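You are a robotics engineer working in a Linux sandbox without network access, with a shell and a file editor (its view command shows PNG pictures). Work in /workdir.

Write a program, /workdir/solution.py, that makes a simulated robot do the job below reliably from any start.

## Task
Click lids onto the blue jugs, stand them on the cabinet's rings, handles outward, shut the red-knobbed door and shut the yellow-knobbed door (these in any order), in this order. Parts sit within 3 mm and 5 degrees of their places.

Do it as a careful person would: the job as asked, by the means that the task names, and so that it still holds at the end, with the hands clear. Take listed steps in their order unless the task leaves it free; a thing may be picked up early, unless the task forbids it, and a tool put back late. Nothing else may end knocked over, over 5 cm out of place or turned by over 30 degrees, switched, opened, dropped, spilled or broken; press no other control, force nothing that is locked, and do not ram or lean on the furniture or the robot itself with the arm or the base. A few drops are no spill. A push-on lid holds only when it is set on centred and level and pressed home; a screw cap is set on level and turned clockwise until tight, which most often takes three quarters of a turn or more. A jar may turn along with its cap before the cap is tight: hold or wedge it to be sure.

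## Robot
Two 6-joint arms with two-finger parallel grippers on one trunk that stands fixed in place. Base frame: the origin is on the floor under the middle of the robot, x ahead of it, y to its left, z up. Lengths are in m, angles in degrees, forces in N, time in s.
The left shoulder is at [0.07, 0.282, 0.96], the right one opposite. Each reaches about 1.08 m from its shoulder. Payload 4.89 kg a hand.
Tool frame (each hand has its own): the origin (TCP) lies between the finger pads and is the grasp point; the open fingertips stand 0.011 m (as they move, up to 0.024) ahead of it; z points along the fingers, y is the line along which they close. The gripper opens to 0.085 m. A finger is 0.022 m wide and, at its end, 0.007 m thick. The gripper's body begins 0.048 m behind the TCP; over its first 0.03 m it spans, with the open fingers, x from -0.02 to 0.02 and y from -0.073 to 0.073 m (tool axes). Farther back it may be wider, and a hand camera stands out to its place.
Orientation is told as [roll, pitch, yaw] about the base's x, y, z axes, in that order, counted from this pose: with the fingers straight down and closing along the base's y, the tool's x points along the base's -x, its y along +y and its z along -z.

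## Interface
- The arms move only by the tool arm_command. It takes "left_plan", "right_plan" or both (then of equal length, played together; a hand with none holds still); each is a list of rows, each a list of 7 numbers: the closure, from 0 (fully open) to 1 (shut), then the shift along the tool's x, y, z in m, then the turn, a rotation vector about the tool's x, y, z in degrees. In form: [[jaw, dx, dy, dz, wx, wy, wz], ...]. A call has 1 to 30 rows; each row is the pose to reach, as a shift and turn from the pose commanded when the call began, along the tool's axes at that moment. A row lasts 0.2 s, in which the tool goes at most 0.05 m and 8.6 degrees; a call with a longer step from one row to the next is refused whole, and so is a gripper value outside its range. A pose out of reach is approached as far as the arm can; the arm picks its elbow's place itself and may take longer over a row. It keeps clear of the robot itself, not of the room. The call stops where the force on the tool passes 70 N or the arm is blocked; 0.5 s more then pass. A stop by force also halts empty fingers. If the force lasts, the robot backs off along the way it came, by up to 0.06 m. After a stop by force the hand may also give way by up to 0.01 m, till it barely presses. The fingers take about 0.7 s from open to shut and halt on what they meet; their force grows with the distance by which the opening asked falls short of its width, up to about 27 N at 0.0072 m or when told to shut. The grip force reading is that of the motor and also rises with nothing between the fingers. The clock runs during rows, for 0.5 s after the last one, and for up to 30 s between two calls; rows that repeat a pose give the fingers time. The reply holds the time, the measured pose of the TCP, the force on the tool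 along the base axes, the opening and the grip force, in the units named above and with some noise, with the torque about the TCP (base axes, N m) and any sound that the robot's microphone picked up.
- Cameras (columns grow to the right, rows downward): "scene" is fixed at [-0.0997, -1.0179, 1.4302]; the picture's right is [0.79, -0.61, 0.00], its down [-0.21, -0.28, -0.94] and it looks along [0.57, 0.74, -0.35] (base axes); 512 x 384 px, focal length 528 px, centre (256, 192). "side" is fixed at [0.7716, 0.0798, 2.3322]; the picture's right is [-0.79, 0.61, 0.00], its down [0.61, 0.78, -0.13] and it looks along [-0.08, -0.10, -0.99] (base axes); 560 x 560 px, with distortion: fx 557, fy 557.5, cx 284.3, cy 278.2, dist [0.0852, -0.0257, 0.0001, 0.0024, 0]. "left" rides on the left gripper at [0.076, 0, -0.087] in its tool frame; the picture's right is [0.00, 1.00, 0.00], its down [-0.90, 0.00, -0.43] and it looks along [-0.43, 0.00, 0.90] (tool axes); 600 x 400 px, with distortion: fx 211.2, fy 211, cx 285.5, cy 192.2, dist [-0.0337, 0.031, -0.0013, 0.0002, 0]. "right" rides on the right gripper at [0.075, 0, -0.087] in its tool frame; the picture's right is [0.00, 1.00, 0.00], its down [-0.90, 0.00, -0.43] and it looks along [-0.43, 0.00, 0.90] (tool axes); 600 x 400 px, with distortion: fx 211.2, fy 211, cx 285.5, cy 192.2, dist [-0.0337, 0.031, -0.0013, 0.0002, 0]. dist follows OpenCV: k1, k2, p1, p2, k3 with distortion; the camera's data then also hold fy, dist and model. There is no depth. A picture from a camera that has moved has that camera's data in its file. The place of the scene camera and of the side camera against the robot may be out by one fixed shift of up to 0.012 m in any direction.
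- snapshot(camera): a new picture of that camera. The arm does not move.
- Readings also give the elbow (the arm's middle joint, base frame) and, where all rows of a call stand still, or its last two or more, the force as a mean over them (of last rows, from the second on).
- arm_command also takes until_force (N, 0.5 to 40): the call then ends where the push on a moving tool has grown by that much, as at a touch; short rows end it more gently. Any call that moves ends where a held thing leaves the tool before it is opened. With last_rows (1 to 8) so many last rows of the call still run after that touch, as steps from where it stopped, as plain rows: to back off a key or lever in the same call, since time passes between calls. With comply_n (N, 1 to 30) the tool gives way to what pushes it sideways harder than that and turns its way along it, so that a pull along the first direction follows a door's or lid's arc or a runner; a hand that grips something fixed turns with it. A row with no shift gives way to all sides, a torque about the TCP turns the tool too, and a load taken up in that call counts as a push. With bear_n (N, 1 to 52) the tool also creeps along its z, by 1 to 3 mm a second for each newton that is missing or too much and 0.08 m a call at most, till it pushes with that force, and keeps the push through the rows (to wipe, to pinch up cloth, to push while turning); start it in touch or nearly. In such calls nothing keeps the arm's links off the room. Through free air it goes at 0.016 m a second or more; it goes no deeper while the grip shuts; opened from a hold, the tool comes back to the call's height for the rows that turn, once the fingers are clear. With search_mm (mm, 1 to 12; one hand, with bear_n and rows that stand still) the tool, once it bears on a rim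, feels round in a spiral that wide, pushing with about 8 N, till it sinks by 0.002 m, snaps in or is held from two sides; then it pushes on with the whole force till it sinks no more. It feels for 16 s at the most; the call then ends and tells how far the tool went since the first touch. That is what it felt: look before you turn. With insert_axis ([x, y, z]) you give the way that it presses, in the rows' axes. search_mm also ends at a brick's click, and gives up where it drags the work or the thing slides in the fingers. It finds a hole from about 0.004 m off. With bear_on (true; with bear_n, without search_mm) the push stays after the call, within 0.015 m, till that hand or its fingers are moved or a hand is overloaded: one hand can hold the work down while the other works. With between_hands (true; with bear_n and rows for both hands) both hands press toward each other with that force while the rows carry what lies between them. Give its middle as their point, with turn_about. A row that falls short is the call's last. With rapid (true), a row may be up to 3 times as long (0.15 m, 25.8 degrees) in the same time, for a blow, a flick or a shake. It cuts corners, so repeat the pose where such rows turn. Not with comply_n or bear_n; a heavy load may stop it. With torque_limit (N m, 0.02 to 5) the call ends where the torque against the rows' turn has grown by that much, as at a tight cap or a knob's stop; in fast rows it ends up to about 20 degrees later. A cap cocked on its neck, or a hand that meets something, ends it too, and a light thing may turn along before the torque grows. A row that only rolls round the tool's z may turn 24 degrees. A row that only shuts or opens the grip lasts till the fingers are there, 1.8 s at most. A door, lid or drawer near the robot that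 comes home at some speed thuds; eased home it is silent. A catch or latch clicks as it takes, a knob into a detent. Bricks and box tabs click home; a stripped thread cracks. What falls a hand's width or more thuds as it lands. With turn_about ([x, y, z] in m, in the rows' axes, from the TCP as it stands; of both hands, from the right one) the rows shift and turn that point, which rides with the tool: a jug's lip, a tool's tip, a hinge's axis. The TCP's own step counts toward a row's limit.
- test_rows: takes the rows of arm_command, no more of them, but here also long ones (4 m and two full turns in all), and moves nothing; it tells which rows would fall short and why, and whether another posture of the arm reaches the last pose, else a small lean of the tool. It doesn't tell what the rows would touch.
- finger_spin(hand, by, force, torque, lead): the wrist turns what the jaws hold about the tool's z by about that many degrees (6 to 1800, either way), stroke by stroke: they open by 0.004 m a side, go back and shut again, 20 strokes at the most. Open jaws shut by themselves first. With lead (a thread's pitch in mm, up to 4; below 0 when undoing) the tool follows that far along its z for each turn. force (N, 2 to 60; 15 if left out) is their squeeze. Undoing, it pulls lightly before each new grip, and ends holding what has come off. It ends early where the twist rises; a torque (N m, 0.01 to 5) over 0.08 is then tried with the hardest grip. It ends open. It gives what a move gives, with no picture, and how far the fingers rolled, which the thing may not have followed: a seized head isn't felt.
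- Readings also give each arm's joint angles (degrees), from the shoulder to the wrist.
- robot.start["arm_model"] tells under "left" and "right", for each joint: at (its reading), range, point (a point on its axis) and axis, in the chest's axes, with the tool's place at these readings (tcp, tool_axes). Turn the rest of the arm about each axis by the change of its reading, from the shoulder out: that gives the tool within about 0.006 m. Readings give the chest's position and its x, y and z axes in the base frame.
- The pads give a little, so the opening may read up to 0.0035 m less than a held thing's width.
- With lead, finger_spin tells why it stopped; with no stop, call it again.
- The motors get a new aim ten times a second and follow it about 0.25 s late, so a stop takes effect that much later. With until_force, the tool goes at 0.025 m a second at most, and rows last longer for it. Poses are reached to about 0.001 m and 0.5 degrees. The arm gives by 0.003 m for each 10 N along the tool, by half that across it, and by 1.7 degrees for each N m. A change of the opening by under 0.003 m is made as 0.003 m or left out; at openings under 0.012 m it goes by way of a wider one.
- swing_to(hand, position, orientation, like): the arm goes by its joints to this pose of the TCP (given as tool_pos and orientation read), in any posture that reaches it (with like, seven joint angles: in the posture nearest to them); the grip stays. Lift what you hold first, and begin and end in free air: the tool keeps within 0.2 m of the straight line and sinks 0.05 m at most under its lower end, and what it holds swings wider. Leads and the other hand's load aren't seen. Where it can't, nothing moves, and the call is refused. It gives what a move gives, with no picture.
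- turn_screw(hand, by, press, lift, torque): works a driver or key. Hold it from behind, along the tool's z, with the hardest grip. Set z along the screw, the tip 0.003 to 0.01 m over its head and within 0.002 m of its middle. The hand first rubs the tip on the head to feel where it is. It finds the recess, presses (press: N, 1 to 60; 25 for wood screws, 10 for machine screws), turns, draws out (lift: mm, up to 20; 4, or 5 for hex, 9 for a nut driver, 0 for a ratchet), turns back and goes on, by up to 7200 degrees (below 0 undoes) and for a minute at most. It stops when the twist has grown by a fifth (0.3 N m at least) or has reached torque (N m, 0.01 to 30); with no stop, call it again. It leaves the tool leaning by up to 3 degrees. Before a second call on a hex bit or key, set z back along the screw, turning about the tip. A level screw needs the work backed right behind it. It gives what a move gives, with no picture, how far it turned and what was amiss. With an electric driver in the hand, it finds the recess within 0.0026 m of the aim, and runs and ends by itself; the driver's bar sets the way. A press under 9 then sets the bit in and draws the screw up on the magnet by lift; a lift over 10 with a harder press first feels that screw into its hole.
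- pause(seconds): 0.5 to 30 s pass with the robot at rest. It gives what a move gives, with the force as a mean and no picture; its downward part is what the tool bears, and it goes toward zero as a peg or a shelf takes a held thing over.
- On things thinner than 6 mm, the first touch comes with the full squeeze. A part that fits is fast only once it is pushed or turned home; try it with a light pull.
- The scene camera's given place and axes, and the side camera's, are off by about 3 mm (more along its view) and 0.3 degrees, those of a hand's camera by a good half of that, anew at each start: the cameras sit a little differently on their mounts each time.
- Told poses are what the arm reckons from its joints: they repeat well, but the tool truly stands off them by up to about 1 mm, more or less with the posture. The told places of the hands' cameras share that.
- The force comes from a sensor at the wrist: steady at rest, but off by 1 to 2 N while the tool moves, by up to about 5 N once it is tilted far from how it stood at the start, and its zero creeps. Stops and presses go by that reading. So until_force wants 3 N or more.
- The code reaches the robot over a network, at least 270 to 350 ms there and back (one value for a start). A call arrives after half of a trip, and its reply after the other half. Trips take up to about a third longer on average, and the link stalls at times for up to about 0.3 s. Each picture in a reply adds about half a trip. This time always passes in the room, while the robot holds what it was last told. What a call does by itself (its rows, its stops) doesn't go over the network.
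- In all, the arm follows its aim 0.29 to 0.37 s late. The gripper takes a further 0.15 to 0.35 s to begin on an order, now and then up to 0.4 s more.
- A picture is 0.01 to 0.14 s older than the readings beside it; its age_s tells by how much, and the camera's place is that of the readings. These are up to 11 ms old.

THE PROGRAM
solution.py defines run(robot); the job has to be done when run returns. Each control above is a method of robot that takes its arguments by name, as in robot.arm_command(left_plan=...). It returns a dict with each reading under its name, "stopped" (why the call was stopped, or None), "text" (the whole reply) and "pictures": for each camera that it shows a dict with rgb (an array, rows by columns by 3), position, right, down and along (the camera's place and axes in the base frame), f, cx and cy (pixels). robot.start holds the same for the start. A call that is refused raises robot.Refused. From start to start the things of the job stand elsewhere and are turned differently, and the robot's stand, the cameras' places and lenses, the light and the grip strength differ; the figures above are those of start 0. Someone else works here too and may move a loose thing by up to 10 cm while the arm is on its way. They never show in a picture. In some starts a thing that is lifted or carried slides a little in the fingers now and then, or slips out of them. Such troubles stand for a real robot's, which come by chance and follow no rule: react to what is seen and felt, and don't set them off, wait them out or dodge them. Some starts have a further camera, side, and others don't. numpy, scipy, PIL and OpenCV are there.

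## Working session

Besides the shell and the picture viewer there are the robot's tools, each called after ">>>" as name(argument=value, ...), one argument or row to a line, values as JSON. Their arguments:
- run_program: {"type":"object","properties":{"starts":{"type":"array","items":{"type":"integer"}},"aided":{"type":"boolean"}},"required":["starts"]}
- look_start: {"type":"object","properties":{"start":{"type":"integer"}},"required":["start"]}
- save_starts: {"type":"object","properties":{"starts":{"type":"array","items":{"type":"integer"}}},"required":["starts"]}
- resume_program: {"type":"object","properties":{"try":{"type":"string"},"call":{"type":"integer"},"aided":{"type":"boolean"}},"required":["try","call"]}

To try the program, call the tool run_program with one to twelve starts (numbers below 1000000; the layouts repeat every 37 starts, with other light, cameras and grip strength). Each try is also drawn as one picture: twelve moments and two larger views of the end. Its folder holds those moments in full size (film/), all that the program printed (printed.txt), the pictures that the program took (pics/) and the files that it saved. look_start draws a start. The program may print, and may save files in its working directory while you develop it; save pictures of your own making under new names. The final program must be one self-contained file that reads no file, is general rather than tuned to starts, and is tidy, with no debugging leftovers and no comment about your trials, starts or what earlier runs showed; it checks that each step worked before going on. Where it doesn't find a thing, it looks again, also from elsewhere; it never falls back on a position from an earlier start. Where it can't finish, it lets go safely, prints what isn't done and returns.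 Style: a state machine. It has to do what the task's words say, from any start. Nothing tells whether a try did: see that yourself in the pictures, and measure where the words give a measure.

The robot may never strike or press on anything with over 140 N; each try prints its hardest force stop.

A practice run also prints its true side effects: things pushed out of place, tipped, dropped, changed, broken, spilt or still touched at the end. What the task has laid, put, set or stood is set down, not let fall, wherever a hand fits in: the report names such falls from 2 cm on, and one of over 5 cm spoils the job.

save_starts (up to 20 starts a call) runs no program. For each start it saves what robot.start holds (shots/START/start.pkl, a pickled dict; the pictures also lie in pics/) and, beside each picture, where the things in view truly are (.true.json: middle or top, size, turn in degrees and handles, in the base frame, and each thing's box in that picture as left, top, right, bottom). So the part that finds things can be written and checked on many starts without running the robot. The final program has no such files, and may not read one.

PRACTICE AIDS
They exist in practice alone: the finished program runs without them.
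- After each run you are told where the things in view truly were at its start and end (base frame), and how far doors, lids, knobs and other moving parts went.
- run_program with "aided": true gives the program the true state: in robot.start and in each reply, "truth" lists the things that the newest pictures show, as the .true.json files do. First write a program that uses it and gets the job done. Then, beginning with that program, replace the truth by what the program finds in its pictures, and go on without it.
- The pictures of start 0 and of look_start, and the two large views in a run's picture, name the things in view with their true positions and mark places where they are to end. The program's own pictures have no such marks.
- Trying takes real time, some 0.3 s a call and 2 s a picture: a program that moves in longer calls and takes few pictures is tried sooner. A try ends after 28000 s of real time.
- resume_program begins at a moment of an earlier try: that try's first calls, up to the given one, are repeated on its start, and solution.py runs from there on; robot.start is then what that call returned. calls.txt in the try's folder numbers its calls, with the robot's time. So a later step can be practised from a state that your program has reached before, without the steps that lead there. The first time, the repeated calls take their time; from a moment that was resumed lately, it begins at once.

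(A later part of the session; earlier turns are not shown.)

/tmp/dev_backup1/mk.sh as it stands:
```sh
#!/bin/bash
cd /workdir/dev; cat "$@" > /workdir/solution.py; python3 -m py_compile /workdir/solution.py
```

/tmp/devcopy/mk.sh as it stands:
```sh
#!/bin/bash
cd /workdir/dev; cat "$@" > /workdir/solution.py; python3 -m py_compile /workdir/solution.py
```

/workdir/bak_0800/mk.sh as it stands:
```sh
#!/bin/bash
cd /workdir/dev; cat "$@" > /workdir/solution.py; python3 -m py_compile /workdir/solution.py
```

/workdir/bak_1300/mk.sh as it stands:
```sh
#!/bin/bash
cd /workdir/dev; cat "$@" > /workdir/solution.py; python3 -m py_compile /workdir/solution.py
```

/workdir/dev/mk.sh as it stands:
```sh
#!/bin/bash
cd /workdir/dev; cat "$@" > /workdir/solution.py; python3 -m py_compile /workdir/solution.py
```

```bash
cd /workdir/dev; cat > chk.py <<'E'
import re,ast,collections
s=open('/workdir/solution.py').read()
for k,l in enumerate(s.splitlines(),1):
    if len(l)>120: print('long',k,len(l))
    if re.search(r'\b(start \d|run \d|trial|debug|TODO|truth)\b',l): print('word',k,l)
T=ast.parse(s); words=collections.Counter(re.findall(r'[A-Za-z_]\w*',s))
for n in ast.walk(T):
    names=[]
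    if isinstance(n,(ast.FunctionDef,ast.ClassDef)): names=[n.name]
    elif isinstance(n,ast.Name) and isinstance(n.ctx,ast.Store): names=[n.id]
    elif isinstance(n,ast.Attribute) and isinstance(n.ctx,ast.Store): names=[n.attr]
    elif isinstance(n,ast.alias): names=[(n.asname or n.name).split('.')[-1]]
    for x in names:
        if words[x]<2 and x not in('_','run'): print('unused',x)
for f in ast.walk(T):
    if isinstance(f,ast.FunctionDef):
        st={n.id for n in ast.walk(f) if isinstance(n,ast.Name) and isinstance(n.ctx,ast.Store)}|{a.arg for a in f.args.args}
        ld={n.id for n in ast.walk(f) if isinstance(n,ast.Name) and isinstance(n.ctx,ast.Load)}
        if st-ld-{'_','self'}: print('local unused',f.name,st-ld-{'_','self'})
print(len(s.splitlines()),'lines')
E
./mk.sh p[1-7]_*.py; python3 chk.py; mkdir -p /workdir/bak_1735; cp p[1-7]_*.py /workdir/bak_1735/
export OMP_NUM_THREADS=1; (python3 offplan.py $(seq 0 2 36) > /tmp/a0.txt 2>&1 & python3 offplan.py $(seq 1 2 36) > /tmp/a1.txt 2>&1; wait); cat /tmp/a0.txt /tmp/a1.txt | cut -c1-230
```

```text
2410 lines
0 OK 9 33s r-LID0 l-LID15 r-flat30>105(0.37,-0.13) r-LID15 l-tab0>0(0.00,-0.09) r-RING65 r-RING55 r-tab15>15(0.11,-0.08) r-RING65
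2 OK 8 18s r-LID15 r-LID0 r-LID15 l-tab0>0(-0.11,-0.09) r-RING65 l-tab0>0(-0.11,-0.09) r-RING65 r-RING55
4 OK 9 20s r-LID15 r-LID15 r-LID0 l-tab15>15(0.00,-0.09) r-RING65 r-tab28>28(0.11,-0.08) r-RING65 l-tab0>0(-0.37,-0.06) r-RING65
6 OK 9 20s r-LID0 r-LID0 r-LID15 l-tab0>0(-0.11,-0.09) r-RING65 l-tab0>0(-0.37,0.08) r-RING65 r-tab15>15(0.11,-0.09) r-RING65
8 OK 9 17s r-LID0 r-LID15 r-shelve65>65(0.37,-0.06) r-LID28 l-tab0>0(0.00,-0.08) r-RING65 l-tab0>0(-0.37,-0.06) r-RING65 r-RING65
10 OK 9 18s r-LID0 r-LID15 r-LID28 r-tab28>28(0.11,-0.09) r-RING65 l-tab0>0(-0.11,-0.09) r-RING65 l-tab0>0(-0.11,-0.09) r-RING65
12 OK 8 20s r-LID0 r-LID0 r-LID0 l-tab0>0(-0.11,-0.09) r-RING65 r-RING65 l-tab0>0(-0.37,0.08) r-RING65
14 OK 9 19s r-LID0 r-LID15 r-LID28 l-tab0>0(-0.11,-0.09) r-RING65 l-tab0>0(-0.37,0.08) r-RING65 r-tab28>28(0.00,-0.09) r-RING65
16 OK 10 21s r-LID0 l-handle10>10(-0.37,0.01) l-LID0 l-rim86>0(-0.11,-0.08) l-LID0 l-RING65 r-tab0>0(0.11,-0.08) l-RING65 l-tab0>0(-0.11,-0.08) r-RING65
18 OK 9 29s r-LID0 r-LID15 r-LID15 r-tab15>15(0.37,-0.06) l-tab0>0(-0.11,-0.09) r-RING65 l-tab0>0(-0.11,-0.09) r-RING65 r-RING65
20 OK 10 17s r-LID0 r-LID28 l-shelve65>65(-0.30,0.08) r-LID15 l-tab0>0(-0.11,-0.08) r-RING65 r-tab28>28(0.11,-0.08) r-RING65 l-tab0>0(-0.11,-0.08) r-RING65
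22 OK 9 14s r-LID0 r-LID0 r-LID40 l-tab0>0(-0.11,-0.09) r-RING65 r-tab40>40(0.11,-0.08) r-RING65 l-tab0>0(-0.37,-0.06) r-RING65
24 OK 9 16s l-LID15 r-LID0 r-LID28 r-tab28>28(0.11,-0.08) r-RING65 l-tab0>0(-0.11,-0.08) r-RING65 l-tab0>0(-0.11,-0.08) r-RING65
26 OK 9 19s r-LID0 l-LID15 l-handle10>10(-0.11,-0.08) l-LID0 r-RING65 r-tab0>0(0.11,-0.08) l-RING65 l-shelve65>65(-0.11,-0.08) r-RING65
28 OK 10 17s r-LID0 r-LID15 l-rim86>0(-0.37,0.08) r-LID0 r-tab0>0(-0.11,-0.09) r-RING65 l-tab0>0(-0.37,0.08) r-RING65 r-tab15>15(0.37,-0.06) r-RING65
30 OK 8 22s r-LID0 r-LID0 r-LID0 l-tab0>0(-0.11,-0.09) r-RING65 l-tab0>0(-0.37,0.08) r-RING65 r-RING65
32 OK 9 21s r-LID0 l-rim86>0(-0.37,-0.06) l-LID0 l-rim67>15(0.11,-0.08) r-LID0 r-tab0>0(0.00,-0.08) l-RING65 l-RING65 r-RING65
34 OK 10 21s r-LID0 l-LID15 l-rim88>15(-0.49,-0.06) l-LID15 l-tab0>0(-0.11,-0.08) r-RING65 r-tab15>15(0.11,-0.08) l-RING65 l-tab0>0(-0.37,-0.06) r-RING65
36 OK 9 18s r-LID0 r-LID15 r-LID0 r-tab28>28(0.11,-0.08) r-RING65 l-tab0>0(-0.11,-0.08) r-RING65 l-tab0>0(-0.11,-0.08) r-RING65
1 OK 10 24s r-LID0 r-LID15 r-rim30>30(-0.00,-0.08) r-LID0 l-tab0>0(-0.00,-0.08) r-RING65 l-tab0>0(-0.11,-0.08) r-RING65 l-tab0>0(-0.11,-0.08) r-RING65
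3 OK 10 25s r-LID0 l-LID15 r-flat35>35(0.00,-0.08) r-LID0 l-tab0>0(0.00,-0.08) r-RING65 l-tab0>0(-0.11,-0.08) r-RING65 l-tab15>15(0.00,-0.08) r-RING65
5 OK 10 32s r-LID0 r-LID15 l-handle25>25(-0.49,-0.06) r-LID15 l-tab0>0(-0.11,-0.09) r-RING65 r-tab0>0(0.37,-0.12) r-RING65 l-tab0>0(-0.49,-0.06) r-RING65
7 OK 9 25s r-LID0 r-LID15 r-LID15 r-tab15>15(-0.00,-0.09) r-RING65 l-tab0>0(-0.11,-0.09) r-RING65 l-tab0>0(-0.37,0.08) r-RING65
9 OK 9 29s r-LID0 r-LID15 r-LID15 l-tab0>0(-0.11,-0.09) r-RING65 r-tab0>0(-0.11,-0.09) r-RING65 r-tab15>15(0.11,-0.09) r-RING65
11 OK 10 28s r-LID0 r-LID15 l-rim86>0(-0.37,0.08) r-LID0 r-tab15>15(0.37,-0.06) l-tab0>0(0.00,-0.09) r-RING65 r-RING65 l-tab0>0(-0.11,-0.09) r-RING65
13 OK 10 19s r-LID15 r-LID28 l-flat24>90(-0.49,-0.12) r-LID0 l-tab15>15(-0.11,-0.08) r-RING65 r-tab28>28(0.11,-0.08) r-RING65 l-tab0>0(-0.11,-0.08) r-RING65
15 OK 9 22s r-LID0 r-LID15 r-shelve65>65(0.37,-0.06) r-LID15 l-tab0>0(-0.11,-0.08) r-RING65 r-RING65 l-tab0>0(-0.11,-0.08) r-RING65
17 OK 11 22s r-LID15 r-LID0 l-Lstub28>28(-0.56,0.08) l-handle25>25(-0.49,-0.12) l-LID0 l-tab0>0(-0.00,-0.08) r-RING65 r-tab28>28(0.11,-0.08) r-RING65 l-tab0>0(-0.49,-0.12) r-RING65
19 OK 9 14s r-LID0 r-LID15 r-LID15 l-tab0>0(-0.11,-0.08) r-RING65 r-tab28>28(0.11,-0.08) r-RING65 r-tab0>0(-0.11,-0.08) r-RING65
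21 OK 8 17s r-LID0 r-LID15 r-LID15 l-tab0>0(-0.11,-0.09) r-RING65 r-RING65 r-tab28>28(0.11,-0.08) r-RING65
23 OK 10 22s r-LID0 l-shelve65>65(-0.37,-0.06) l-LID15 l-rim85>15(-0.49,0.08) l-LID0 r-tab15>15(0.11,-0.08) l-RING65 l-RING55 l-shelve65>65(-0.37,-0.06) r-RING65
25 OK 9 16s r-LID0 r-LID15 l-handle10>10(-0.11,-0.08) r-LID0 r-RING65 r-tab28>28(0.00,-0.09) r-RING65 l-tab0>0(-0.37,-0.06) r-RING65
27 OK 9 15s r-LID0 r-LID15 r-LID0 l-tab0>0(-0.11,-0.09) r-RING65 r-handle10>10(0.11,-0.09) r-RING65 l-tab0>0(-0.11,-0.09) r-RING65
29 OK 9 18s r-LID0 r-LID0 l-handle40>40(-0.37,-0.06) r-LID15 l-tab0>0(-0.11,-0.09) r-RING65 r-tab0>0(0.37,-0.06) r-RING55 r-RING65
31 OK 10 19s r-LID0 r-rim30>30(0.37,-0.06) r-LID15 l-handle10>10(-0.11,-0.09) r-LID0 r-RING65 r-tab0>0(-0.11,-0.09) r-RING65 r-tab28>28(0.00,-0.09) r-RING65
33 OK 8 15s r-LID0 r-LID15 r-LID15 r-tab28>28(0.11,-0.09) r-RING65 l-tab0>0(-0.11,-0.09) r-RING65 r-RING55
35 OK 10 20s r-LID0 r-LID15 l-handle10>10(-0.49,-0.12) l-LID0 r-tab15>15(0.37,-0.13) r-RING65 l-tab0>0(-0.11,-0.09) r-RING65 l-tab0>0(0.00,-0.09) r-RING65
```

>>> run_program(
  starts=[328,329,330,331,332,333,334,335,336,337,338,350],
)

```text
start 328: the program ran to its end; ended at 1238 s after 421 calls; force stops 0; side effects: none; picture: runs/038_start328/film.png
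truly, at the start (base frame, m): small blue jug middle [0.852, 0.494, 0.775], turned 179.0 degrees; small blue jug middle [0.7, 0.488, 0.744], turned -176.0 degrees; small blue jug middle [0.79, -0.46, 0.796], turned -83.0 degrees; blue lid middle [0.719, 0.054, 0.745], turned -176.0 degrees; blue lid middle [0.672, -0.065, 0.745], turned -80.0 degrees; blue lid middle [0.672, -0.19, 0.745], turned -40.0 degrees; red-knobbed door middle [0.703, 0.159, 0.851], turned to 112.0 degrees (shut 0.0, open 120.0); yellow-knobbed door middle [0.703, -0.289, 0.851], turned to 112.0 degrees (shut 0.0, open 120.0)
truly, at the end (base frame, m): small blue jug middle [0.865, -0.066, 0.806], turned -89.0 degrees; small blue jug middle [0.865, -0.177, 0.806], turned -89.0 degrees; small blue jug middle [0.864, 0.047, 0.806], turned -90.0 degrees; blue lid middle [0.883, -0.065, 0.883], turned -144.0 degrees; blue lid middle [0.882, 0.047, 0.883], turned -97.0 degrees; blue lid middle [0.883, -0.177, 0.883], turned 12.0 degrees; red-knobbed door middle [0.781, 0.025, 0.851], turned to 0.0 degrees (shut 0.0, open 120.0); yellow-knobbed door middle [0.781, -0.156, 0.851], turned to -0.0 degrees (shut 0.0, open 120.0)
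truly, parts that move: red-knobbed door turns from 0 (shut) to 120 (open) degrees: 112 at the start, 0 to 112 on the way, 0 at the end; yellow-knobbed door turns from 0 (shut) to 120 (open) degrees: 112 at the start, 0 to 112 on the way, -0 at the end; left glass door turns from 0 (shut) to 95 (open) degrees: 0 at the start, 0 to 0 on the way, 0 at the end; teal gift box front wall turns from 90 (shut) to 0 (open) degrees: 0 at the start, 0 to 0 on the way, 0 at the end; teal gift box left front ear turns from 90 (shut) to 0 (open) degrees: 0 at the start, 0 to 0 on the way, 0 at the end; teal gift box right outer wall turns from 90 (shut) to 0 (open) degrees: 0 at the start, 0 to 0 on the way, 0 at the end; teal gift box left outer wall turns from 90 (shut) to 0 (open) degrees: 0 at the start, 0 to 0 on the way, 0 at the end; kitchen scale tare button slides from 0 (shut) to 2 (open) mm: -0 at the start, -0 to -0 on the way, -0 at the end
carry: a jug nearby has left its place

start 329: the program ran to its end; ended at 711 s after 312 calls; force stops 0; side effects: none; picture: runs/038_start329/film.png
truly, at the start (base frame, m): small blue jug middle [0.58, 0.319, 0.796], turned -65.0 degrees; small blue jug middle [0.433, 0.208, 0.796], turned -65.0 degrees; small blue jug middle [0.956, -0.22, 0.796], turned -54.0 degrees; blue lid middle [0.574, 0.023, 0.745], turned -75.0 degrees; blue lid middle [0.663, -0.066, 0.745], turned -35.0 degrees; blue lid middle [0.751, -0.154, 0.745], turned 5.0 degrees; red-knobbed door middle [0.526, 0.115, 0.851], turned to 112.0 degrees (shut 0.0, open 120.0); yellow-knobbed door middle [0.843, -0.202, 0.851], turned to 112.0 degrees (shut 0.0, open 120.0); jug cabinet middle [0.8, 0.072, 0.849], turned -45.0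 degrees
truly, at the end (base frame, m): small blue jug middle [0.719, 0.149, 0.806], turned -47.0 degrees; small blue jug middle [0.879, -0.007, 0.806], turned -46.0 degrees; small blue jug middle [0.799, 0.07, 0.806], turned -45.0 degrees; blue lid middle [0.892, 0.005, 0.883], turned -51.0 degrees; blue lid middle [0.732, 0.162, 0.883], turned -11.0 degrees; blue lid middle [0.812, 0.083, 0.883], turned 139.0 degrees; red-knobbed door middle [0.675, 0.075, 0.851], turned to 0.0 degrees (shut 0.0, open 120.0); yellow-knobbed door middle [0.804, -0.053, 0.851], turned to -0.0 degrees (shut 0.0, open 120.0)
truly, parts that move: red-knobbed door turns from 0 (shut) to 120 (open) degrees: 112 at the start, 0 to 112 on the way, 0 at the end; yellow-knobbed door turns from 0 (shut) to 120 (open) degrees: 112 at the start, 0 to 112 on the way, -0 at the end; left glass door turns from 0 (shut) to 95 (open) degrees: 0 at the start, 0 to 0 on the way, 0 at the end; teal gift box left front ear turns from 90 (shut) to 0 (open) degrees: 0 at the start, 0 to 0 on the way, 0 at the end; teal gift box left outer wall turns from 90 (shut) to 0 (open) degrees: 0 at the start, 0 to 0 on the way, 0 at the end; teal gift box left wall top turns from 90 (shut) to 0 (open) degrees: 0 at the start, 0 to 0 on the way, 0 at the end; teal gift box left inner wall turns from 90 (shut) to 0 (open) degrees: 0 at the start, 0 to 0 on the way, 0 at the end; teal gift box front wall turns from 90 (shut) to 0 (open) degrees: 0 at the start, 0 to 0 on the way, 0 at the end

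start 330: the program ran to its end; ended at 890 s after 373 calls; force stops 0; side effects: none; picture: runs/038_start330/film.png
truly, at the start (base frame, m): small blue jug middle [0.889, 0.208, 0.796], turned -58.0 degrees; small blue jug middle [0.777, 0.481, 0.744], turned 163.0 degrees; small blue jug middle [0.796, -0.416, 0.796], turned 152.0 degrees; blue lid middle [0.672, 0.06, 0.745], turned -120.0 degrees; blue lid middle [0.672, -0.065, 0.745], turned -80.0 degrees; blue lid middle [0.635, -0.196, 0.745], turned 100.0 degrees; red-knobbed door middle [0.703, 0.159, 0.851], turned to 112.0 degrees (shut 0.0, open 120.0); yellow-knobbed door middle [0.703, -0.289, 0.851], turned to 112.0 degrees (shut 0.0, open 120.0)
truly, at the end (base frame, m): small blue jug middle [0.864, -0.065, 0.806], turned -90.0 degrees; small blue jug middle [0.864, 0.047, 0.806], turned -90.0 degrees; small blue jug middle [0.865, -0.177, 0.806], turned -90.0 degrees; blue lid middle [0.882, 0.047, 0.883], turned 40.0 degrees; blue lid middle [0.882, -0.065, 0.883], turned -123.0 degrees; blue lid middle [0.883, -0.177, 0.883], turned -133.0 degrees; red-knobbed door middle [0.781, 0.026, 0.851], turned to 0.0 degrees (shut 0.0, open 120.0); yellow-knobbed door middle [0.781, -0.156, 0.851], turned to -0.0 degrees (shut 0.0, open 120.0)
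truly, parts that move: red-knobbed door turns from 0 (shut) to 120 (open) degrees: 112 at the start, 0 to 112 on the way, 0 at the end; yellow-knobbed door turns from 0 (shut) to 120 (open) degrees: 112 at the start, 0 to 112 on the way, -0 at the end; left glass door turns from 0 (shut) to 95 (open) degrees: 0 at the start, 0 to 0 on the way, 0 at the end; teal gift box front wall turns from 90 (shut) to 0 (open) degrees: 0 at the start, 0 to 0 on the way, 0 at the end; teal gift box left front ear turns from 90 (shut) to 0 (open) degrees: 0 at the start, 0 to 0 on the way, 0 at the end; teal gift box left outer wall turns from 90 (shut) to 0 (open) degrees: 0 at the start, 0 to 0 on the way, 0 at the end; kitchen scale tare button slides from 0 (shut) to 2 (open) mm: -0 at the start, -0 to -0 on the way, -0 at the end; teal gift box left inner wall turns from 90 (shut) to 0 (open) degrees: 0 at the start, 0 to 0 on the way, 0 at the end

start 331: the program ran to its end; ended at 1280 s after 527 calls; force stops 0; side effects: none; picture: runs/038_start331/film.png
truly, at the start (base frame, m): small blue jug middle [0.517, 0.283, 0.796], turned -148.0 degrees; small blue jug middle [0.313, 0.101, 0.796], turned 62.0 degrees; small blue jug middle [0.966, -0.39, 0.796], turned 68.0 degrees; blue lid middle [0.541, -0.093, 0.745], turned -110.0 degrees; blue lid middle [0.554, 0.124, 0.745], turned -52.0 degrees; blue lid middle [0.617, -0.213, 0.745], turned -81.0 degrees; red-knobbed door middle [0.491, 0.009, 0.851], turned to 112.0 degrees (shut 0.0, open 120.0); yellow-knobbed door middle [0.808, -0.308, 0.851], turned to 112.0 degrees (shut 0.0, open 120.0); jug cabinet middle [0.765, -0.034, 0.849], turned -45.0 degrees
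truly, at the end (base frame, m): small blue jug middle [0.764, -0.036, 0.806], turned -45.0 degrees; small blue jug middle [0.685, 0.043, 0.806], turned -46.0 degrees; small blue jug middle [0.842, -0.114, 0.806], turned -47.0 degrees; blue lid middle [0.777, -0.023, 0.883], turned -6.0 degrees; blue lid middle [0.698, 0.056, 0.883], turned -171.0 degrees; blue lid middle [0.855, -0.102, 0.883], turned 176.0 degrees; red-knobbed door middle [0.64, -0.031, 0.851], turned to 0.0 degrees (shut 0.0, open 120.0); yellow-knobbed door middle [0.768, -0.159, 0.851], turned to -0.0 degrees (shut 0.0, open 120.0)
truly, parts that move: red-knobbed door turns from 0 (shut) to 120 (open) degrees: 112 at the start, 0 to 112 on the way, 0 at the end; yellow-knobbed door turns from 0 (shut) to 120 (open) degrees: 112 at the start, 0 to 112 on the way, -0 at the end; left glass door turns from 0 (shut) to 95 (open) degrees: 0 at the start, 0 to 0 on the way, 0 at the end; teal gift box left front ear turns from 90 (shut) to 0 (open) degrees: 0 at the start, 0 to 0 on the way, 0 at the end; teal gift box left outer wall turns from 90 (shut) to 0 (open) degrees: 0 at the start, 0 to 0 on the way, 0 at the end; teal gift box left wall top turns from 90 (shut) to 0 (open) degrees: 0 at the start, 0 to 0 on the way, 0 at the end; teal gift box left inner wall turns from 90 (shut) to 0 (open) degrees: 0 at the start, 0 to 0 on the way, 0 at the end; teal gift box front wall turns from 90 (shut) to 0 (open) degrees: 0 at the start, 0 to 0 on the way, 0 at the end
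carry: the lid has slipped out of the fingers
take: the jug has slipped out of the fingers
choose: no move is left that would help
take: the thing has moved from between the fingers

start 332: the program ran to its end; ended at 777 s after 331 calls; force stops 0; side effects: none; picture: runs/038_start332/film.png
truly, at the start (base frame, m): small blue jug middle [0.481, 0.19, 0.796], turned 156.0 degrees; small blue jug middle [0.348, 0.072, 0.796], turned 174.0 degrees; small blue jug middle [0.954, -0.365, 0.796], turned -36.0 degrees; blue lid middle [0.559, -0.136, 0.745], turned -30.0 degrees; blue lid middle [0.672, -0.191, 0.745], turned 128.0 degrees; blue lid middle [0.772, -0.278, 0.745], turned 55.0 degrees; red-knobbed door middle [0.526, -0.026, 0.851], turned to 112.0 degrees (shut 0.0, open 120.0); yellow-knobbed door middle [0.843, -0.343, 0.851], turned to 112.0 degrees (shut 0.0, open 120.0); jug cabinet middle [0.8, -0.069, 0.849], turned -45.0 degrees; plastic cup middle [0.799, 0.276, 0.76], turned -55.0 degrees
truly, at the end (base frame, m): small blue jug middle [0.719, 0.008, 0.806], turned -46.0 degrees; small blue jug middle [0.878, -0.149, 0.806], turned -46.0 degrees; small blue jug middle [0.799, -0.072, 0.806], turned -46.0 degrees; blue lid middle [0.891, -0.137, 0.883], turned 110.0 degrees; blue lid middle [0.732, 0.021, 0.883], turned -72.0 degrees; blue lid middle [0.812, -0.059, 0.883], turned 120.0 degrees; red-knobbed door middle [0.675, -0.066, 0.851], turned to 0.0 degrees (shut 0.0, open 120.0); yellow-knobbed door middle [0.804, -0.194, 0.851], turned to -0.0 degrees (shut 0.0, open 120.0)
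truly, parts that move: red-knobbed door turns from 0 (shut) to 120 (open) degrees: 112 at the start, 0 to 112 on the way, 0 at the end; yellow-knobbed door turns from 0 (shut) to 120 (open) degrees: 112 at the start, 0 to 112 on the way, -0 at the end; left glass door turns from 0 (shut) to 95 (open) degrees: 0 at the start, 0 to 0 on the way, 0 at the end; teal gift box left front ear turns from 90 (shut) to 0 (open) degrees: 0 at the start, 0 to 0 on the way, 0 at the end; teal gift box left outer wall turns from 90 (shut) to 0 (open) degrees: 0 at the start, 0 to 0 on the way, 0 at the end; teal gift box left wall top turns from 90 (shut) to 0 (open) degrees: 0 at the start, 0 to 0 on the way, 0 at the end; teal gift box left inner wall turns from 90 (shut) to 0 (open) degrees: 0 at the start, 0 to 0 on the way, 0 at the end; teal gift box front wall turns from 90 (shut) to 0 (open) degrees: 0 at the start, 0 to 0 on the way, 0 at the end

start 333: the program ran to its end; ended at 1050 s after 432 calls; force stops 0; side effects: none; picture: runs/038_start333/film.png
truly, at the start (base frame, m): small blue jug middle [0.615, 0.367, 0.796], turned -101.0 degrees; small blue jug middle [0.433, 0.279, 0.796], turned -65.0 degrees; small blue jug middle [1.103, -0.334, 0.744], turned 49.0 degrees; blue lid middle [0.574, 0.093, 0.745], turned -75.0 degrees; blue lid middle [0.663, 0.005, 0.745], turned -35.0 degrees; blue lid middle [0.751, -0.083, 0.745], turned 5.0 degrees; red-knobbed door middle [0.526, 0.186, 0.851], turned to 112.0 degrees (shut 0.0, open 120.0); yellow-knobbed door middle [0.843, -0.131, 0.851], turned to 112.0 degrees (shut 0.0, open 120.0); jug cabinet middle [0.8, 0.142, 0.849], turned -45.0 degrees
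truly, at the end (base frame, m): small blue jug middle [0.799, 0.141, 0.806], turned -45.0 degrees; small blue jug middle [0.72, 0.22, 0.806], turned -44.0 degrees; small blue jug middle [0.878, 0.063, 0.806], turned -46.0 degrees; blue lid middle [0.732, 0.233, 0.883], turned -49.0 degrees; blue lid middle [0.811, 0.153, 0.883], turned -13.0 degrees; blue lid middle [0.891, 0.075, 0.883], turned 28.0 degrees; red-knobbed door middle [0.675, 0.146, 0.851], turned to 0.0 degrees (shut 0.0, open 120.0); yellow-knobbed door middle [0.804, 0.018, 0.851], turned to -0.0 degrees (shut 0.0, open 120.0)
truly, parts that move: red-knobbed door turns from 0 (shut) to 120 (open) degrees: 112 at the start, 0 to 112 on the way, 0 at the end; yellow-knobbed door turns from 0 (shut) to 120 (open) degrees: 112 at the start, 0 to 112 on the way, -0 at the end; left glass door turns from 0 (shut) to 95 (open) degrees: 0 at the start, 0 to 0 on the way, 0 at the end; teal gift box left front ear turns from 90 (shut) to 0 (open) degrees: 0 at the start, 0 to 0 on the way, 0 at the end; teal gift box left outer wall turns from 90 (shut) to 0 (open) degrees: 0 at the start, 0 to 0 on the way, 0 at the end; teal gift box left wall top turns from 90 (shut) to 0 (open) degrees: 0 at the start, 0 to 0 on the way, 0 at the end; teal gift box left inner wall turns from 90 (shut) to 0 (open) degrees: 0 at the start, 0 to 0 on the way, 0 at the end; teal gift box front wall turns from 90 (shut) to 0 (open) degrees: 0 at the start, 0 to 0 on the way, 0 at the end
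seat_lid: the lid does not go into the jug's mouth

start 334: the program ran to its end; ended at 784 s after 348 calls; force stops 0; side effects: none; picture: runs/038_start334/film.png
truly, at the start (base frame, m): small blue jug middle [0.616, 0.329, 0.796], turned -151.0 degrees; small blue jug middle [0.487, 0.227, 0.796], turned 12.0 degrees; small blue jug middle [1.085, -0.301, 0.796], turned 131.0 degrees; blue lid middle [0.61, -0.013, 0.745], turned -75.0 degrees; blue lid middle [0.698, -0.101, 0.745], turned -35.0 degrees; blue lid middle [0.786, -0.189, 0.745], turned 5.0 degrees; red-knobbed door middle [0.562, 0.08, 0.851], turned to 112.0 degrees (shut 0.0, open 120.0); yellow-knobbed door middle [0.879, -0.237, 0.851], turned to 112.0 degrees (shut 0.0, open 120.0)
truly, at the end (base frame, m): small blue jug middle [0.834, 0.035, 0.806], turned -45.0 degrees; small blue jug middle [0.755, 0.114, 0.806], turned -45.0 degrees; small blue jug middle [0.914, -0.044, 0.806], turned -46.0 degrees; blue lid middle [0.767, 0.126, 0.883], turned -126.0 degrees; blue lid middle [0.847, 0.048, 0.883], turned 75.0 degrees; blue lid middle [0.926, -0.031, 0.883], turned -101.0 degrees; red-knobbed door middle [0.711, 0.04, 0.851], turned to 0.0 degrees (shut 0.0, open 120.0); yellow-knobbed door middle [0.839, -0.088, 0.851], turned to -0.0 degrees (shut 0.0, open 120.0)
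truly, parts that move: red-knobbed door turns from 0 (shut) to 120 (open) degrees: 112 at the start, 0 to 112 on the way, 0 at the end; yellow-knobbed door turns from 0 (shut) to 120 (open) degrees: 112 at the start, 0 to 112 on the way, -0 at the end; teal gift box left front ear turns from 90 (shut) to 0 (open) degrees: 0 at the start, 0 to 0 on the way, 0 at the end; teal gift box left outer wall turns from 90 (shut) to 0 (open) degrees: 0 at the start, 0 to 0 on the way, 0 at the end; teal gift box left wall top turns from 90 (shut) to 0 (open) degrees: 0 at the start, 0 to 0 on the way, 0 at the end; teal gift box left inner wall turns from 90 (shut) to 0 (open) degrees: 0 at the start, 0 to 0 on the way, 0 at the end; teal gift box front wall turns from 90 (shut) to 0 (open) degrees: 0 at the start, 0 to 0 on the way, 0 at the end; teal gift box right front ear turns from 90 (shut) to 0 (open) degrees: 0 at the start, 0 to 0 on the way, 0 at the end

start 335: the program ran to its end; ended at 739 s after 308 calls; force stops 0; side effects: none; picture: runs/038_start335/film.png
truly, at the start (base frame, m): small blue jug middle [0.592, 0.366, 0.796], turned 121.0 degrees; small blue jug middle [0.413, 0.25, 0.796], turned 150.0 degrees; small blue jug middle [0.977, -0.262, 0.796], turned -25.0 degrees; blue lid middle [0.542, 0.062, 0.745], turned 128.0 degrees; blue lid middle [0.663, 0.005, 0.745], turned -35.0 degrees; blue lid middle [0.751, -0.083, 0.745], turned 5.0 degrees; red-knobbed door middle [0.526, 0.186, 0.851], turned to 112.0 degrees (shut 0.0, open 120.0); yellow-knobbed door middle [0.843, -0.131, 0.851], turned to 112.0 degrees (shut 0.0, open 120.0); jug cabinet middle [0.8, 0.142, 0.849], turned -45.0 degrees
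truly, at the end (base frame, m): small blue jug middle [0.799, 0.14, 0.806], turned -45.0 degrees; small blue jug middle [0.719, 0.22, 0.806], turned -46.0 degrees; small blue jug middle [0.878, 0.063, 0.806], turned -45.0 degrees; blue lid middle [0.732, 0.232, 0.883], turned -106.0 degrees; blue lid middle [0.811, 0.153, 0.883], turned 163.0 degrees; blue lid middle [0.891, 0.076, 0.883], turned 70.0 degrees; red-knobbed door middle [0.675, 0.146, 0.851], turned to 0.0 degrees (shut 0.0, open 120.0); yellow-knobbed door middle [0.804, 0.018, 0.851], turned to -0.0 degrees (shut 0.0, open 120.0)
truly, parts that move: red-knobbed door turns from 0 (shut) to 120 (open) degrees: 112 at the start, 0 to 112 on the way, 0 at the end; yellow-knobbed door turns from 0 (shut) to 120 (open) degrees: 112 at the start, 0 to 112 on the way, -0 at the end; left glass door turns from 0 (shut) to 95 (open) degrees: 0 at the start, 0 to 0 on the way, 0 at the end; teal gift box left front ear turns from 90 (shut) to 0 (open) degrees: 0 at the start, 0 to 0 on the way, 0 at the end; teal gift box left outer wall turns from 90 (shut) to 0 (open) degrees: 0 at the start, 0 to 0 on the way, 0 at the end; teal gift box left wall top turns from 90 (shut) to 0 (open) degrees: 0 at the start, 0 to 0 on the way, 0 at the end; teal gift box left inner wall turns from 90 (shut) to 0 (open) degrees: 0 at the start, 0 to 0 on the way, 0 at the end; teal gift box front wall turns from 90 (shut) to 0 (open) degrees: 0 at the start, 0 to 0 on the way, 0 at the end

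start 336: the program ran to its end; ended at 880 s after 383 calls; force stops 0; side effects: none; picture: runs/038_start336/film.png
truly, at the start (base frame, m): small blue jug middle [0.683, 0.379, 0.796], turned -104.0 degrees; small blue jug middle [0.48, 0.23, 0.796], turned 160.0 degrees; small blue jug middle [1.071, -0.245, 0.796], turned -146.0 degrees; blue lid middle [0.645, 0.093, 0.745], turned -75.0 degrees; blue lid middle [0.733, 0.005, 0.745], turned -35.0 degrees; blue lid middle [0.793, -0.12, 0.745], turned -119.0 degrees; red-knobbed door middle [0.597, 0.186, 0.851], turned to 112.0 degrees (shut 0.0, open 120.0); yellow-knobbed door middle [0.914, -0.131, 0.851], turned to 112.0 degrees (shut 0.0, open 120.0); jug cabinet middle [0.871, 0.142, 0.849], turned -45.0 degrees
truly, at the end (base frame, m): small blue jug middle [0.79, 0.22, 0.806], turned -46.0 degrees; small blue jug middle [0.948, 0.062, 0.806], turned -46.0 degrees; small blue jug middle [0.87, 0.141, 0.806], turned -45.0 degrees; blue lid middle [0.961, 0.075, 0.883], turned 44.0 degrees; blue lid middle [0.803, 0.233, 0.883], turned 29.0 degrees; blue lid middle [0.883, 0.153, 0.883], turned 1.0 degrees; red-knobbed door middle [0.746, 0.146, 0.851], turned to 0.0 degrees (shut 0.0, open 120.0); yellow-knobbed door middle [0.874, 0.018, 0.851], turned to -0.0 degrees (shut 0.0, open 120.0)
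truly, parts that move: red-knobbed door turns from 0 (shut) to 120 (open) degrees: 112 at the start, 0 to 112 on the way, 0 at the end; yellow-knobbed door turns from 0 (shut) to 120 (open) degrees: 112 at the start, 0 to 112 on the way, -0 at the end; teal gift box left front ear turns from 90 (shut) to 0 (open) degrees: 0 at the start, 0 to 0 on the way, 0 at the end; teal gift box left outer wall turns from 90 (shut) to 0 (open) degrees: 0 at the start, 0 to 0 on the way, 0 at the end; teal gift box left wall top turns from 90 (shut) to 0 (open) degrees: 0 at the start, 0 to 0 on the way, 0 at the end; teal gift box left inner wall turns from 90 (shut) to 0 (open) degrees: 0 at the start, 0 to 0 on the way, 0 at the end; teal gift box front wall turns from 90 (shut) to 0 (open) degrees: 0 at the start, 0 to 0 on the way, 0 at the end; teal gift box right front ear turns from 90 (shut) to 0 (open) degrees: 0 at the start, 0 to 0 on the way, 0 at the end

start 337: the program ran to its end; ended at 878 s after 377 calls; force stops 0; side effects: none; picture: runs/038_start337/film.png
truly, at the start (base frame, m): small blue jug middle [0.645, 0.304, 0.796], turned 167.0 degrees; small blue jug middle [0.421, 0.276, 0.796], turned -158.0 degrees; small blue jug middle [0.976, -0.251, 0.796], turned 49.0 degrees; blue lid middle [0.61, 0.058, 0.745], turned -75.0 degrees; blue lid middle [0.698, -0.03, 0.745], turned -35.0 degrees; blue lid middle [0.786, -0.119, 0.745], turned 5.0 degrees; red-knobbed door middle [0.562, 0.15, 0.851], turned to 112.0 degrees (shut 0.0, open 120.0); yellow-knobbed door middle [0.879, -0.167, 0.851], turned to 112.0 degrees (shut 0.0, open 120.0); jug cabinet middle [0.835, 0.107, 0.849], turned -45.0 degrees; pine board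 middle [0.774, 0.046, 0.722], turned -45.0 degrees
truly, at the end (base frame, m): small blue jug middle [0.834, 0.106, 0.806], turned -45.0 degrees; small blue jug middle [0.755, 0.185, 0.806], turned -45.0 degrees; small blue jug middle [0.915, 0.028, 0.806], turned -46.0 degrees; blue lid middle [0.847, 0.119, 0.883], turned 58.0 degrees; blue lid middle [0.927, 0.04, 0.883], turned -145.0 degrees; blue lid middle [0.768, 0.197, 0.883], turned 123.0 degrees; red-knobbed door middle [0.711, 0.111, 0.851], turned to 0.0 degrees (shut 0.0, open 120.0); yellow-knobbed door middle [0.839, -0.018, 0.851], turned to -0.0 degrees (shut 0.0, open 120.0)
truly, parts that move: red-knobbed door turns from 0 (shut) to 120 (open) degrees: 112 at the start, 0 to 112 on the way, 0 at the end; yellow-knobbed door turns from 0 (shut) to 120 (open) degrees: 112 at the start, 0 to 112 on the way, -0 at the end; teal gift box left front ear turns from 90 (shut) to 0 (open) degrees: 0 at the start, 0 to 0 on the way, 0 at the end; teal gift box left outer wall turns from 90 (shut) to 0 (open) degrees: 0 at the start, 0 to 0 on the way, 0 at the end; teal gift box left wall top turns from 90 (shut) to 0 (open) degrees: 0 at the start, 0 to 0 on the way, 0 at the end; teal gift box left inner wall turns from 90 (shut) to 0 (open) degrees: 0 at the start, 0 to 0 on the way, 0 at the end; teal gift box front wall turns from 90 (shut) to 0 (open) degrees: 0 at the start, 0 to 0 on the way, 0 at the end; teal gift box right front ear turns from 90 (shut) to 0 (open) degrees: 0 at the start, 0 to 0 on the way, 0 at the end
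carry: the lid has shifted in the fingers and needs a new grip

start 338: the program ran to its end; ended at 1238 s after 486 calls; force stops 0; side effects: none; picture: runs/038_start338/film.png
truly, at the start (base frame, m): small blue jug middle [0.568, 0.232, 0.796], turned 53.0 degrees; small blue jug middle [0.383, 0.243, 0.796], turned 131.0 degrees; small blue jug middle [0.945, -0.312, 0.796], turned 113.0 degrees; blue lid middle [0.6, 0.05, 0.745], turned 128.0 degrees; blue lid middle [0.663, -0.066, 0.745], turned -35.0 degrees; blue lid middle [0.751, -0.154, 0.745], turned 5.0 degrees; red-knobbed door middle [0.526, 0.115, 0.851], turned to 112.0 degrees (shut 0.0, open 120.0); yellow-knobbed door middle [0.843, -0.202, 0.851], turned to 112.0 degrees (shut 0.0, open 120.0); jug cabinet middle [0.8, 0.072, 0.849], turned -45.0 degrees
truly, at the end (base frame, m): small blue jug middle [0.799, 0.071, 0.806], turned -46.0 degrees; small blue jug middle [0.72, 0.149, 0.806], turned -45.0 degrees; small blue jug middle [0.879, -0.009, 0.806], turned -44.0 degrees; blue lid middle [0.732, 0.162, 0.883], turned -50.0 degrees; blue lid middle [0.812, 0.083, 0.883], turned -128.0 degrees; blue lid middle [0.891, 0.004, 0.883], turned -147.0 degrees; red-knobbed door middle [0.675, 0.075, 0.851], turned to 0.0 degrees (shut 0.0, open 120.0); yellow-knobbed door middle [0.804, -0.053, 0.851], turned to -0.0 degrees (shut 0.0, open 120.0)
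truly, parts that move: red-knobbed door turns from 0 (shut) to 120 (open) degrees: 112 at the start, 0 to 112 on the way, 0 at the end; yellow-knobbed door turns from 0 (shut) to 120 (open) degrees: 112 at the start, 0 to 112 on the way, -0 at the end; left glass door turns from 0 (shut) to 95 (open) degrees: 0 at the start, 0 to 0 on the way, 0 at the end; teal gift box front wall turns from 90 (shut) to 0 (open) degrees: 0 at the start, 0 to 0 on the way, 0 at the end; teal gift box right front ear turns from 90 (shut) to 0 (open) degrees: 0 at the start, 0 to 0 on the way, 0 at the end; teal gift box left front ear turns from 90 (shut) to 0 (open) degrees: 0 at the start, 0 to 0 on the way, 0 at the end; teal gift box right outer wall turns from 90 (shut) to 0 (open) degrees: 0 at the start, 0 to 0 on the way, 0 at the end; teal gift box right wall top turns from 90 (shut) to 0 (open) degrees: 0 at the start, 0 to 0 on the way, 0 at the end
take: the thing has moved from between the fingers
take: the thing has moved from between the fingers
take: the thing has moved from between the fingers
take: the thing has moved from between the fingers

start 350: the program ran to its end; ended at 881 s after 392 calls; force stops 0; side effects: none; picture: runs/038_start350/film.png
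truly, at the start (base frame, m): small blue jug middle [0.558, 0.32, 0.796], turned 151.0 degrees; small blue jug middle [0.412, 0.192, 0.796], turned 86.0 degrees; small blue jug middle [0.965, -0.375, 0.796], turned -169.0 degrees; blue lid middle [0.645, 0.216, 0.745], turned 48.0 degrees; blue lid middle [0.698, -0.101, 0.745], turned -35.0 degrees; blue lid middle [0.767, -0.211, 0.745], turned 68.0 degrees; red-knobbed door middle [0.562, 0.079, 0.851], turned to 112.0 degrees (shut 0.0, open 120.0); yellow-knobbed door middle [0.879, -0.237, 0.851], turned to 112.0 degrees (shut 0.0, open 120.0); jug cabinet middle [0.835, 0.036, 0.849], turned -45.0 degrees
truly, at the end (base frame, m): small blue jug middle [0.833, 0.035, 0.806], turned -44.0 degrees; small blue jug middle [0.755, 0.114, 0.806], turned -44.0 degrees; small blue jug middle [0.914, -0.044, 0.806], turned -44.0 degrees; blue lid middle [0.768, 0.127, 0.883], turned -69.0 degrees; blue lid middle [0.846, 0.048, 0.883], turned 135.0 degrees; blue lid middle [0.926, -0.031, 0.883], turned -145.0 degrees; red-knobbed door middle [0.711, 0.04, 0.851], turned to 0.0 degrees (shut 0.0, open 120.0); yellow-knobbed door middle [0.839, -0.088, 0.851], turned to -0.0 degrees (shut 0.0, open 120.0)
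truly, parts that move: red-knobbed door turns from 0 (shut) to 120 (open) degrees: 112 at the start, 0 to 112 on the way, 0 at the end; yellow-knobbed door turns from 0 (shut) to 120 (open) degrees: 112 at the start, 0 to 112 on the way, -0 at the end; teal gift box right front ear turns from 90 (shut) to 0 (open) degrees: 0 at the start, 0 to 0 on the way, 0 at the end; teal gift box right outer wall turns from 90 (shut) to 0 (open) degrees: 0 at the start, 0 to 0 on the way, 0 at the end; teal gift box front wall turns from 90 (shut) to 0 (open) degrees: 0 at the start, 0 to 0 on the way, 0 at the end; teal gift box right wall top turns from 90 (shut) to 0 (open) degrees: 0 at the start, 0 to 0 on the way, 0 at the end; teal gift box right inner wall turns from 90 (shut) to 0 (open) degrees: 0 at the start, 0 to 0 on the way, 0 at the end; teal gift box left front ear turns from 90 (shut) to 0 (open) degrees: 0 at the start, 0 to 0 on the way, 0 at the end
```

```bash
cd /workdir; ls runs | tail -15; ls runs/038_start331; cd dev; ./mk.sh p[1-7]_*.py >/dev/null 2>&1; diff <(cat /workdir/solution.py) /workdir/runs/038_start331/solution.py 2>&1 | head -3; python3 chk.py
```

```text
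036_start404
037_start401
037_start404
038_start328
038_start329
038_start330
038_start331
038_start332
038_start333
038_start334
038_start335
038_start336
038_start337
038_start338
038_start350
calls.txt
film
film.png
pics
printed.txt
solution.py
2410 lines
```

View /workdir/runs/038_start331/film.png

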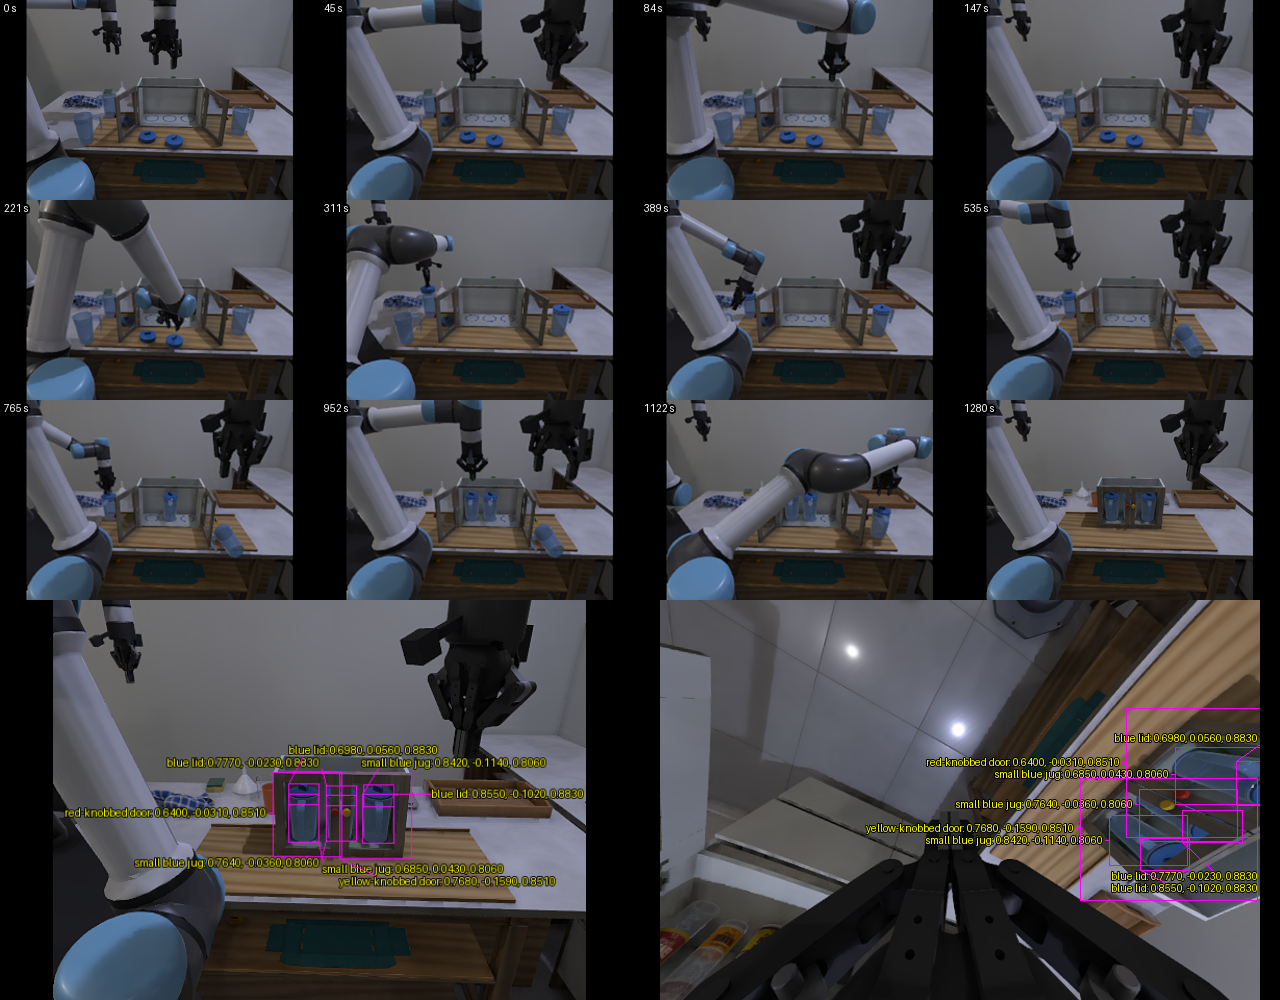

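```bash
cd /workdir; for d in runs/038_*; do echo "== $d"; cat $d/printed.txt | cut -c1-200 | head -30; done; cat dev/upic.py; sed -n 1,60p dev/ulib.py
```

```text
== runs/038_start328
carry: a jug nearby has left its place
== runs/038_start329
== runs/038_start330
== runs/038_start331
carry: the lid has slipped out of the fingers
take: the jug has slipped out of the fingers
choose: no move is left that would help
take: the thing has moved from between the fingers
== runs/038_start332
== runs/038_start333
seat_lid: the lid does not go into the jug's mouth
== runs/038_start334
== runs/038_start335
== runs/038_start336
== runs/038_start337
carry: the lid has shifted in the fingers and needs a new grip
== runs/038_start338
take: the thing has moved from between the fingers
take: the thing has moved from between the fingers
take: the thing has moved from between the fingers
take: the thing has moved from between the fingers
== runs/038_start350
from ulib import *
D={d['k']:d for d in upics(sys.argv[1])}; ims=[]
for k in map(int,sys.argv[2].split(',')):
    im=bright(cv2.imread(D[k]['file'])[...,::-1].copy()).copy(); cv2.putText(im,'%d %.0fs #%d'%(k,D[k]['t'],D[k]['n']),(5,18),0,0.6,(255,255,0),1); ims.append(im)
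    print(k,np.round(D[k]['pic']['position'],3)*1000,np.array(D[k]['pic']['along'])*100)
montage(ims,3 if len(ims)>4 else 2)
from vlib import *
import glob,json
np.set_printoptions(precision=1, suppress=True, linewidth=200)
class UH:
    def __init__(s,side): s.side=side; s.mount=np.eye(4)
MOUNT=np.eye(4); MOUNT[:3]=np.transpose([[0,1,0],[-0.9026,0,-0.4305],[-0.4305,0,0.9026],[0.0755,0,-0.087]])
def upics(run):
    calls=[l.split() for l in open(f'/workdir/runs/{run}/calls.txt')]
    snaps=[(int(c[0]),float(c[1])) for c in calls if c[3]=='snapshot']
    F=sorted([f for f in glob.glob(f'/workdir/runs/{run}/pics/*.json') if '/000_' not in f],key=lambda f:int(f.split('/')[-1].split('_')[0]))
    return [dict(n=n,t=t,file=f[:-5]+'.png',k=int(f.split('/')[-1].split('_')[0]),side=f.split('_')[-1][:-5],pic=json.load(open(f))) for (n,t),f in zip(snaps,F)]
def uview(d,hands,width=0.0):
    h=hands[d['side']]; h.pose=camera_pose(d['pic'])@inverse(MOUNT); h.width=width
    p=dict(d['pic']); p['rgb']=cv2.imread(d['file'])[...,::-1].copy(); v=View(p,h); v.rgb=p['rgb']; v.d=d; return v
```

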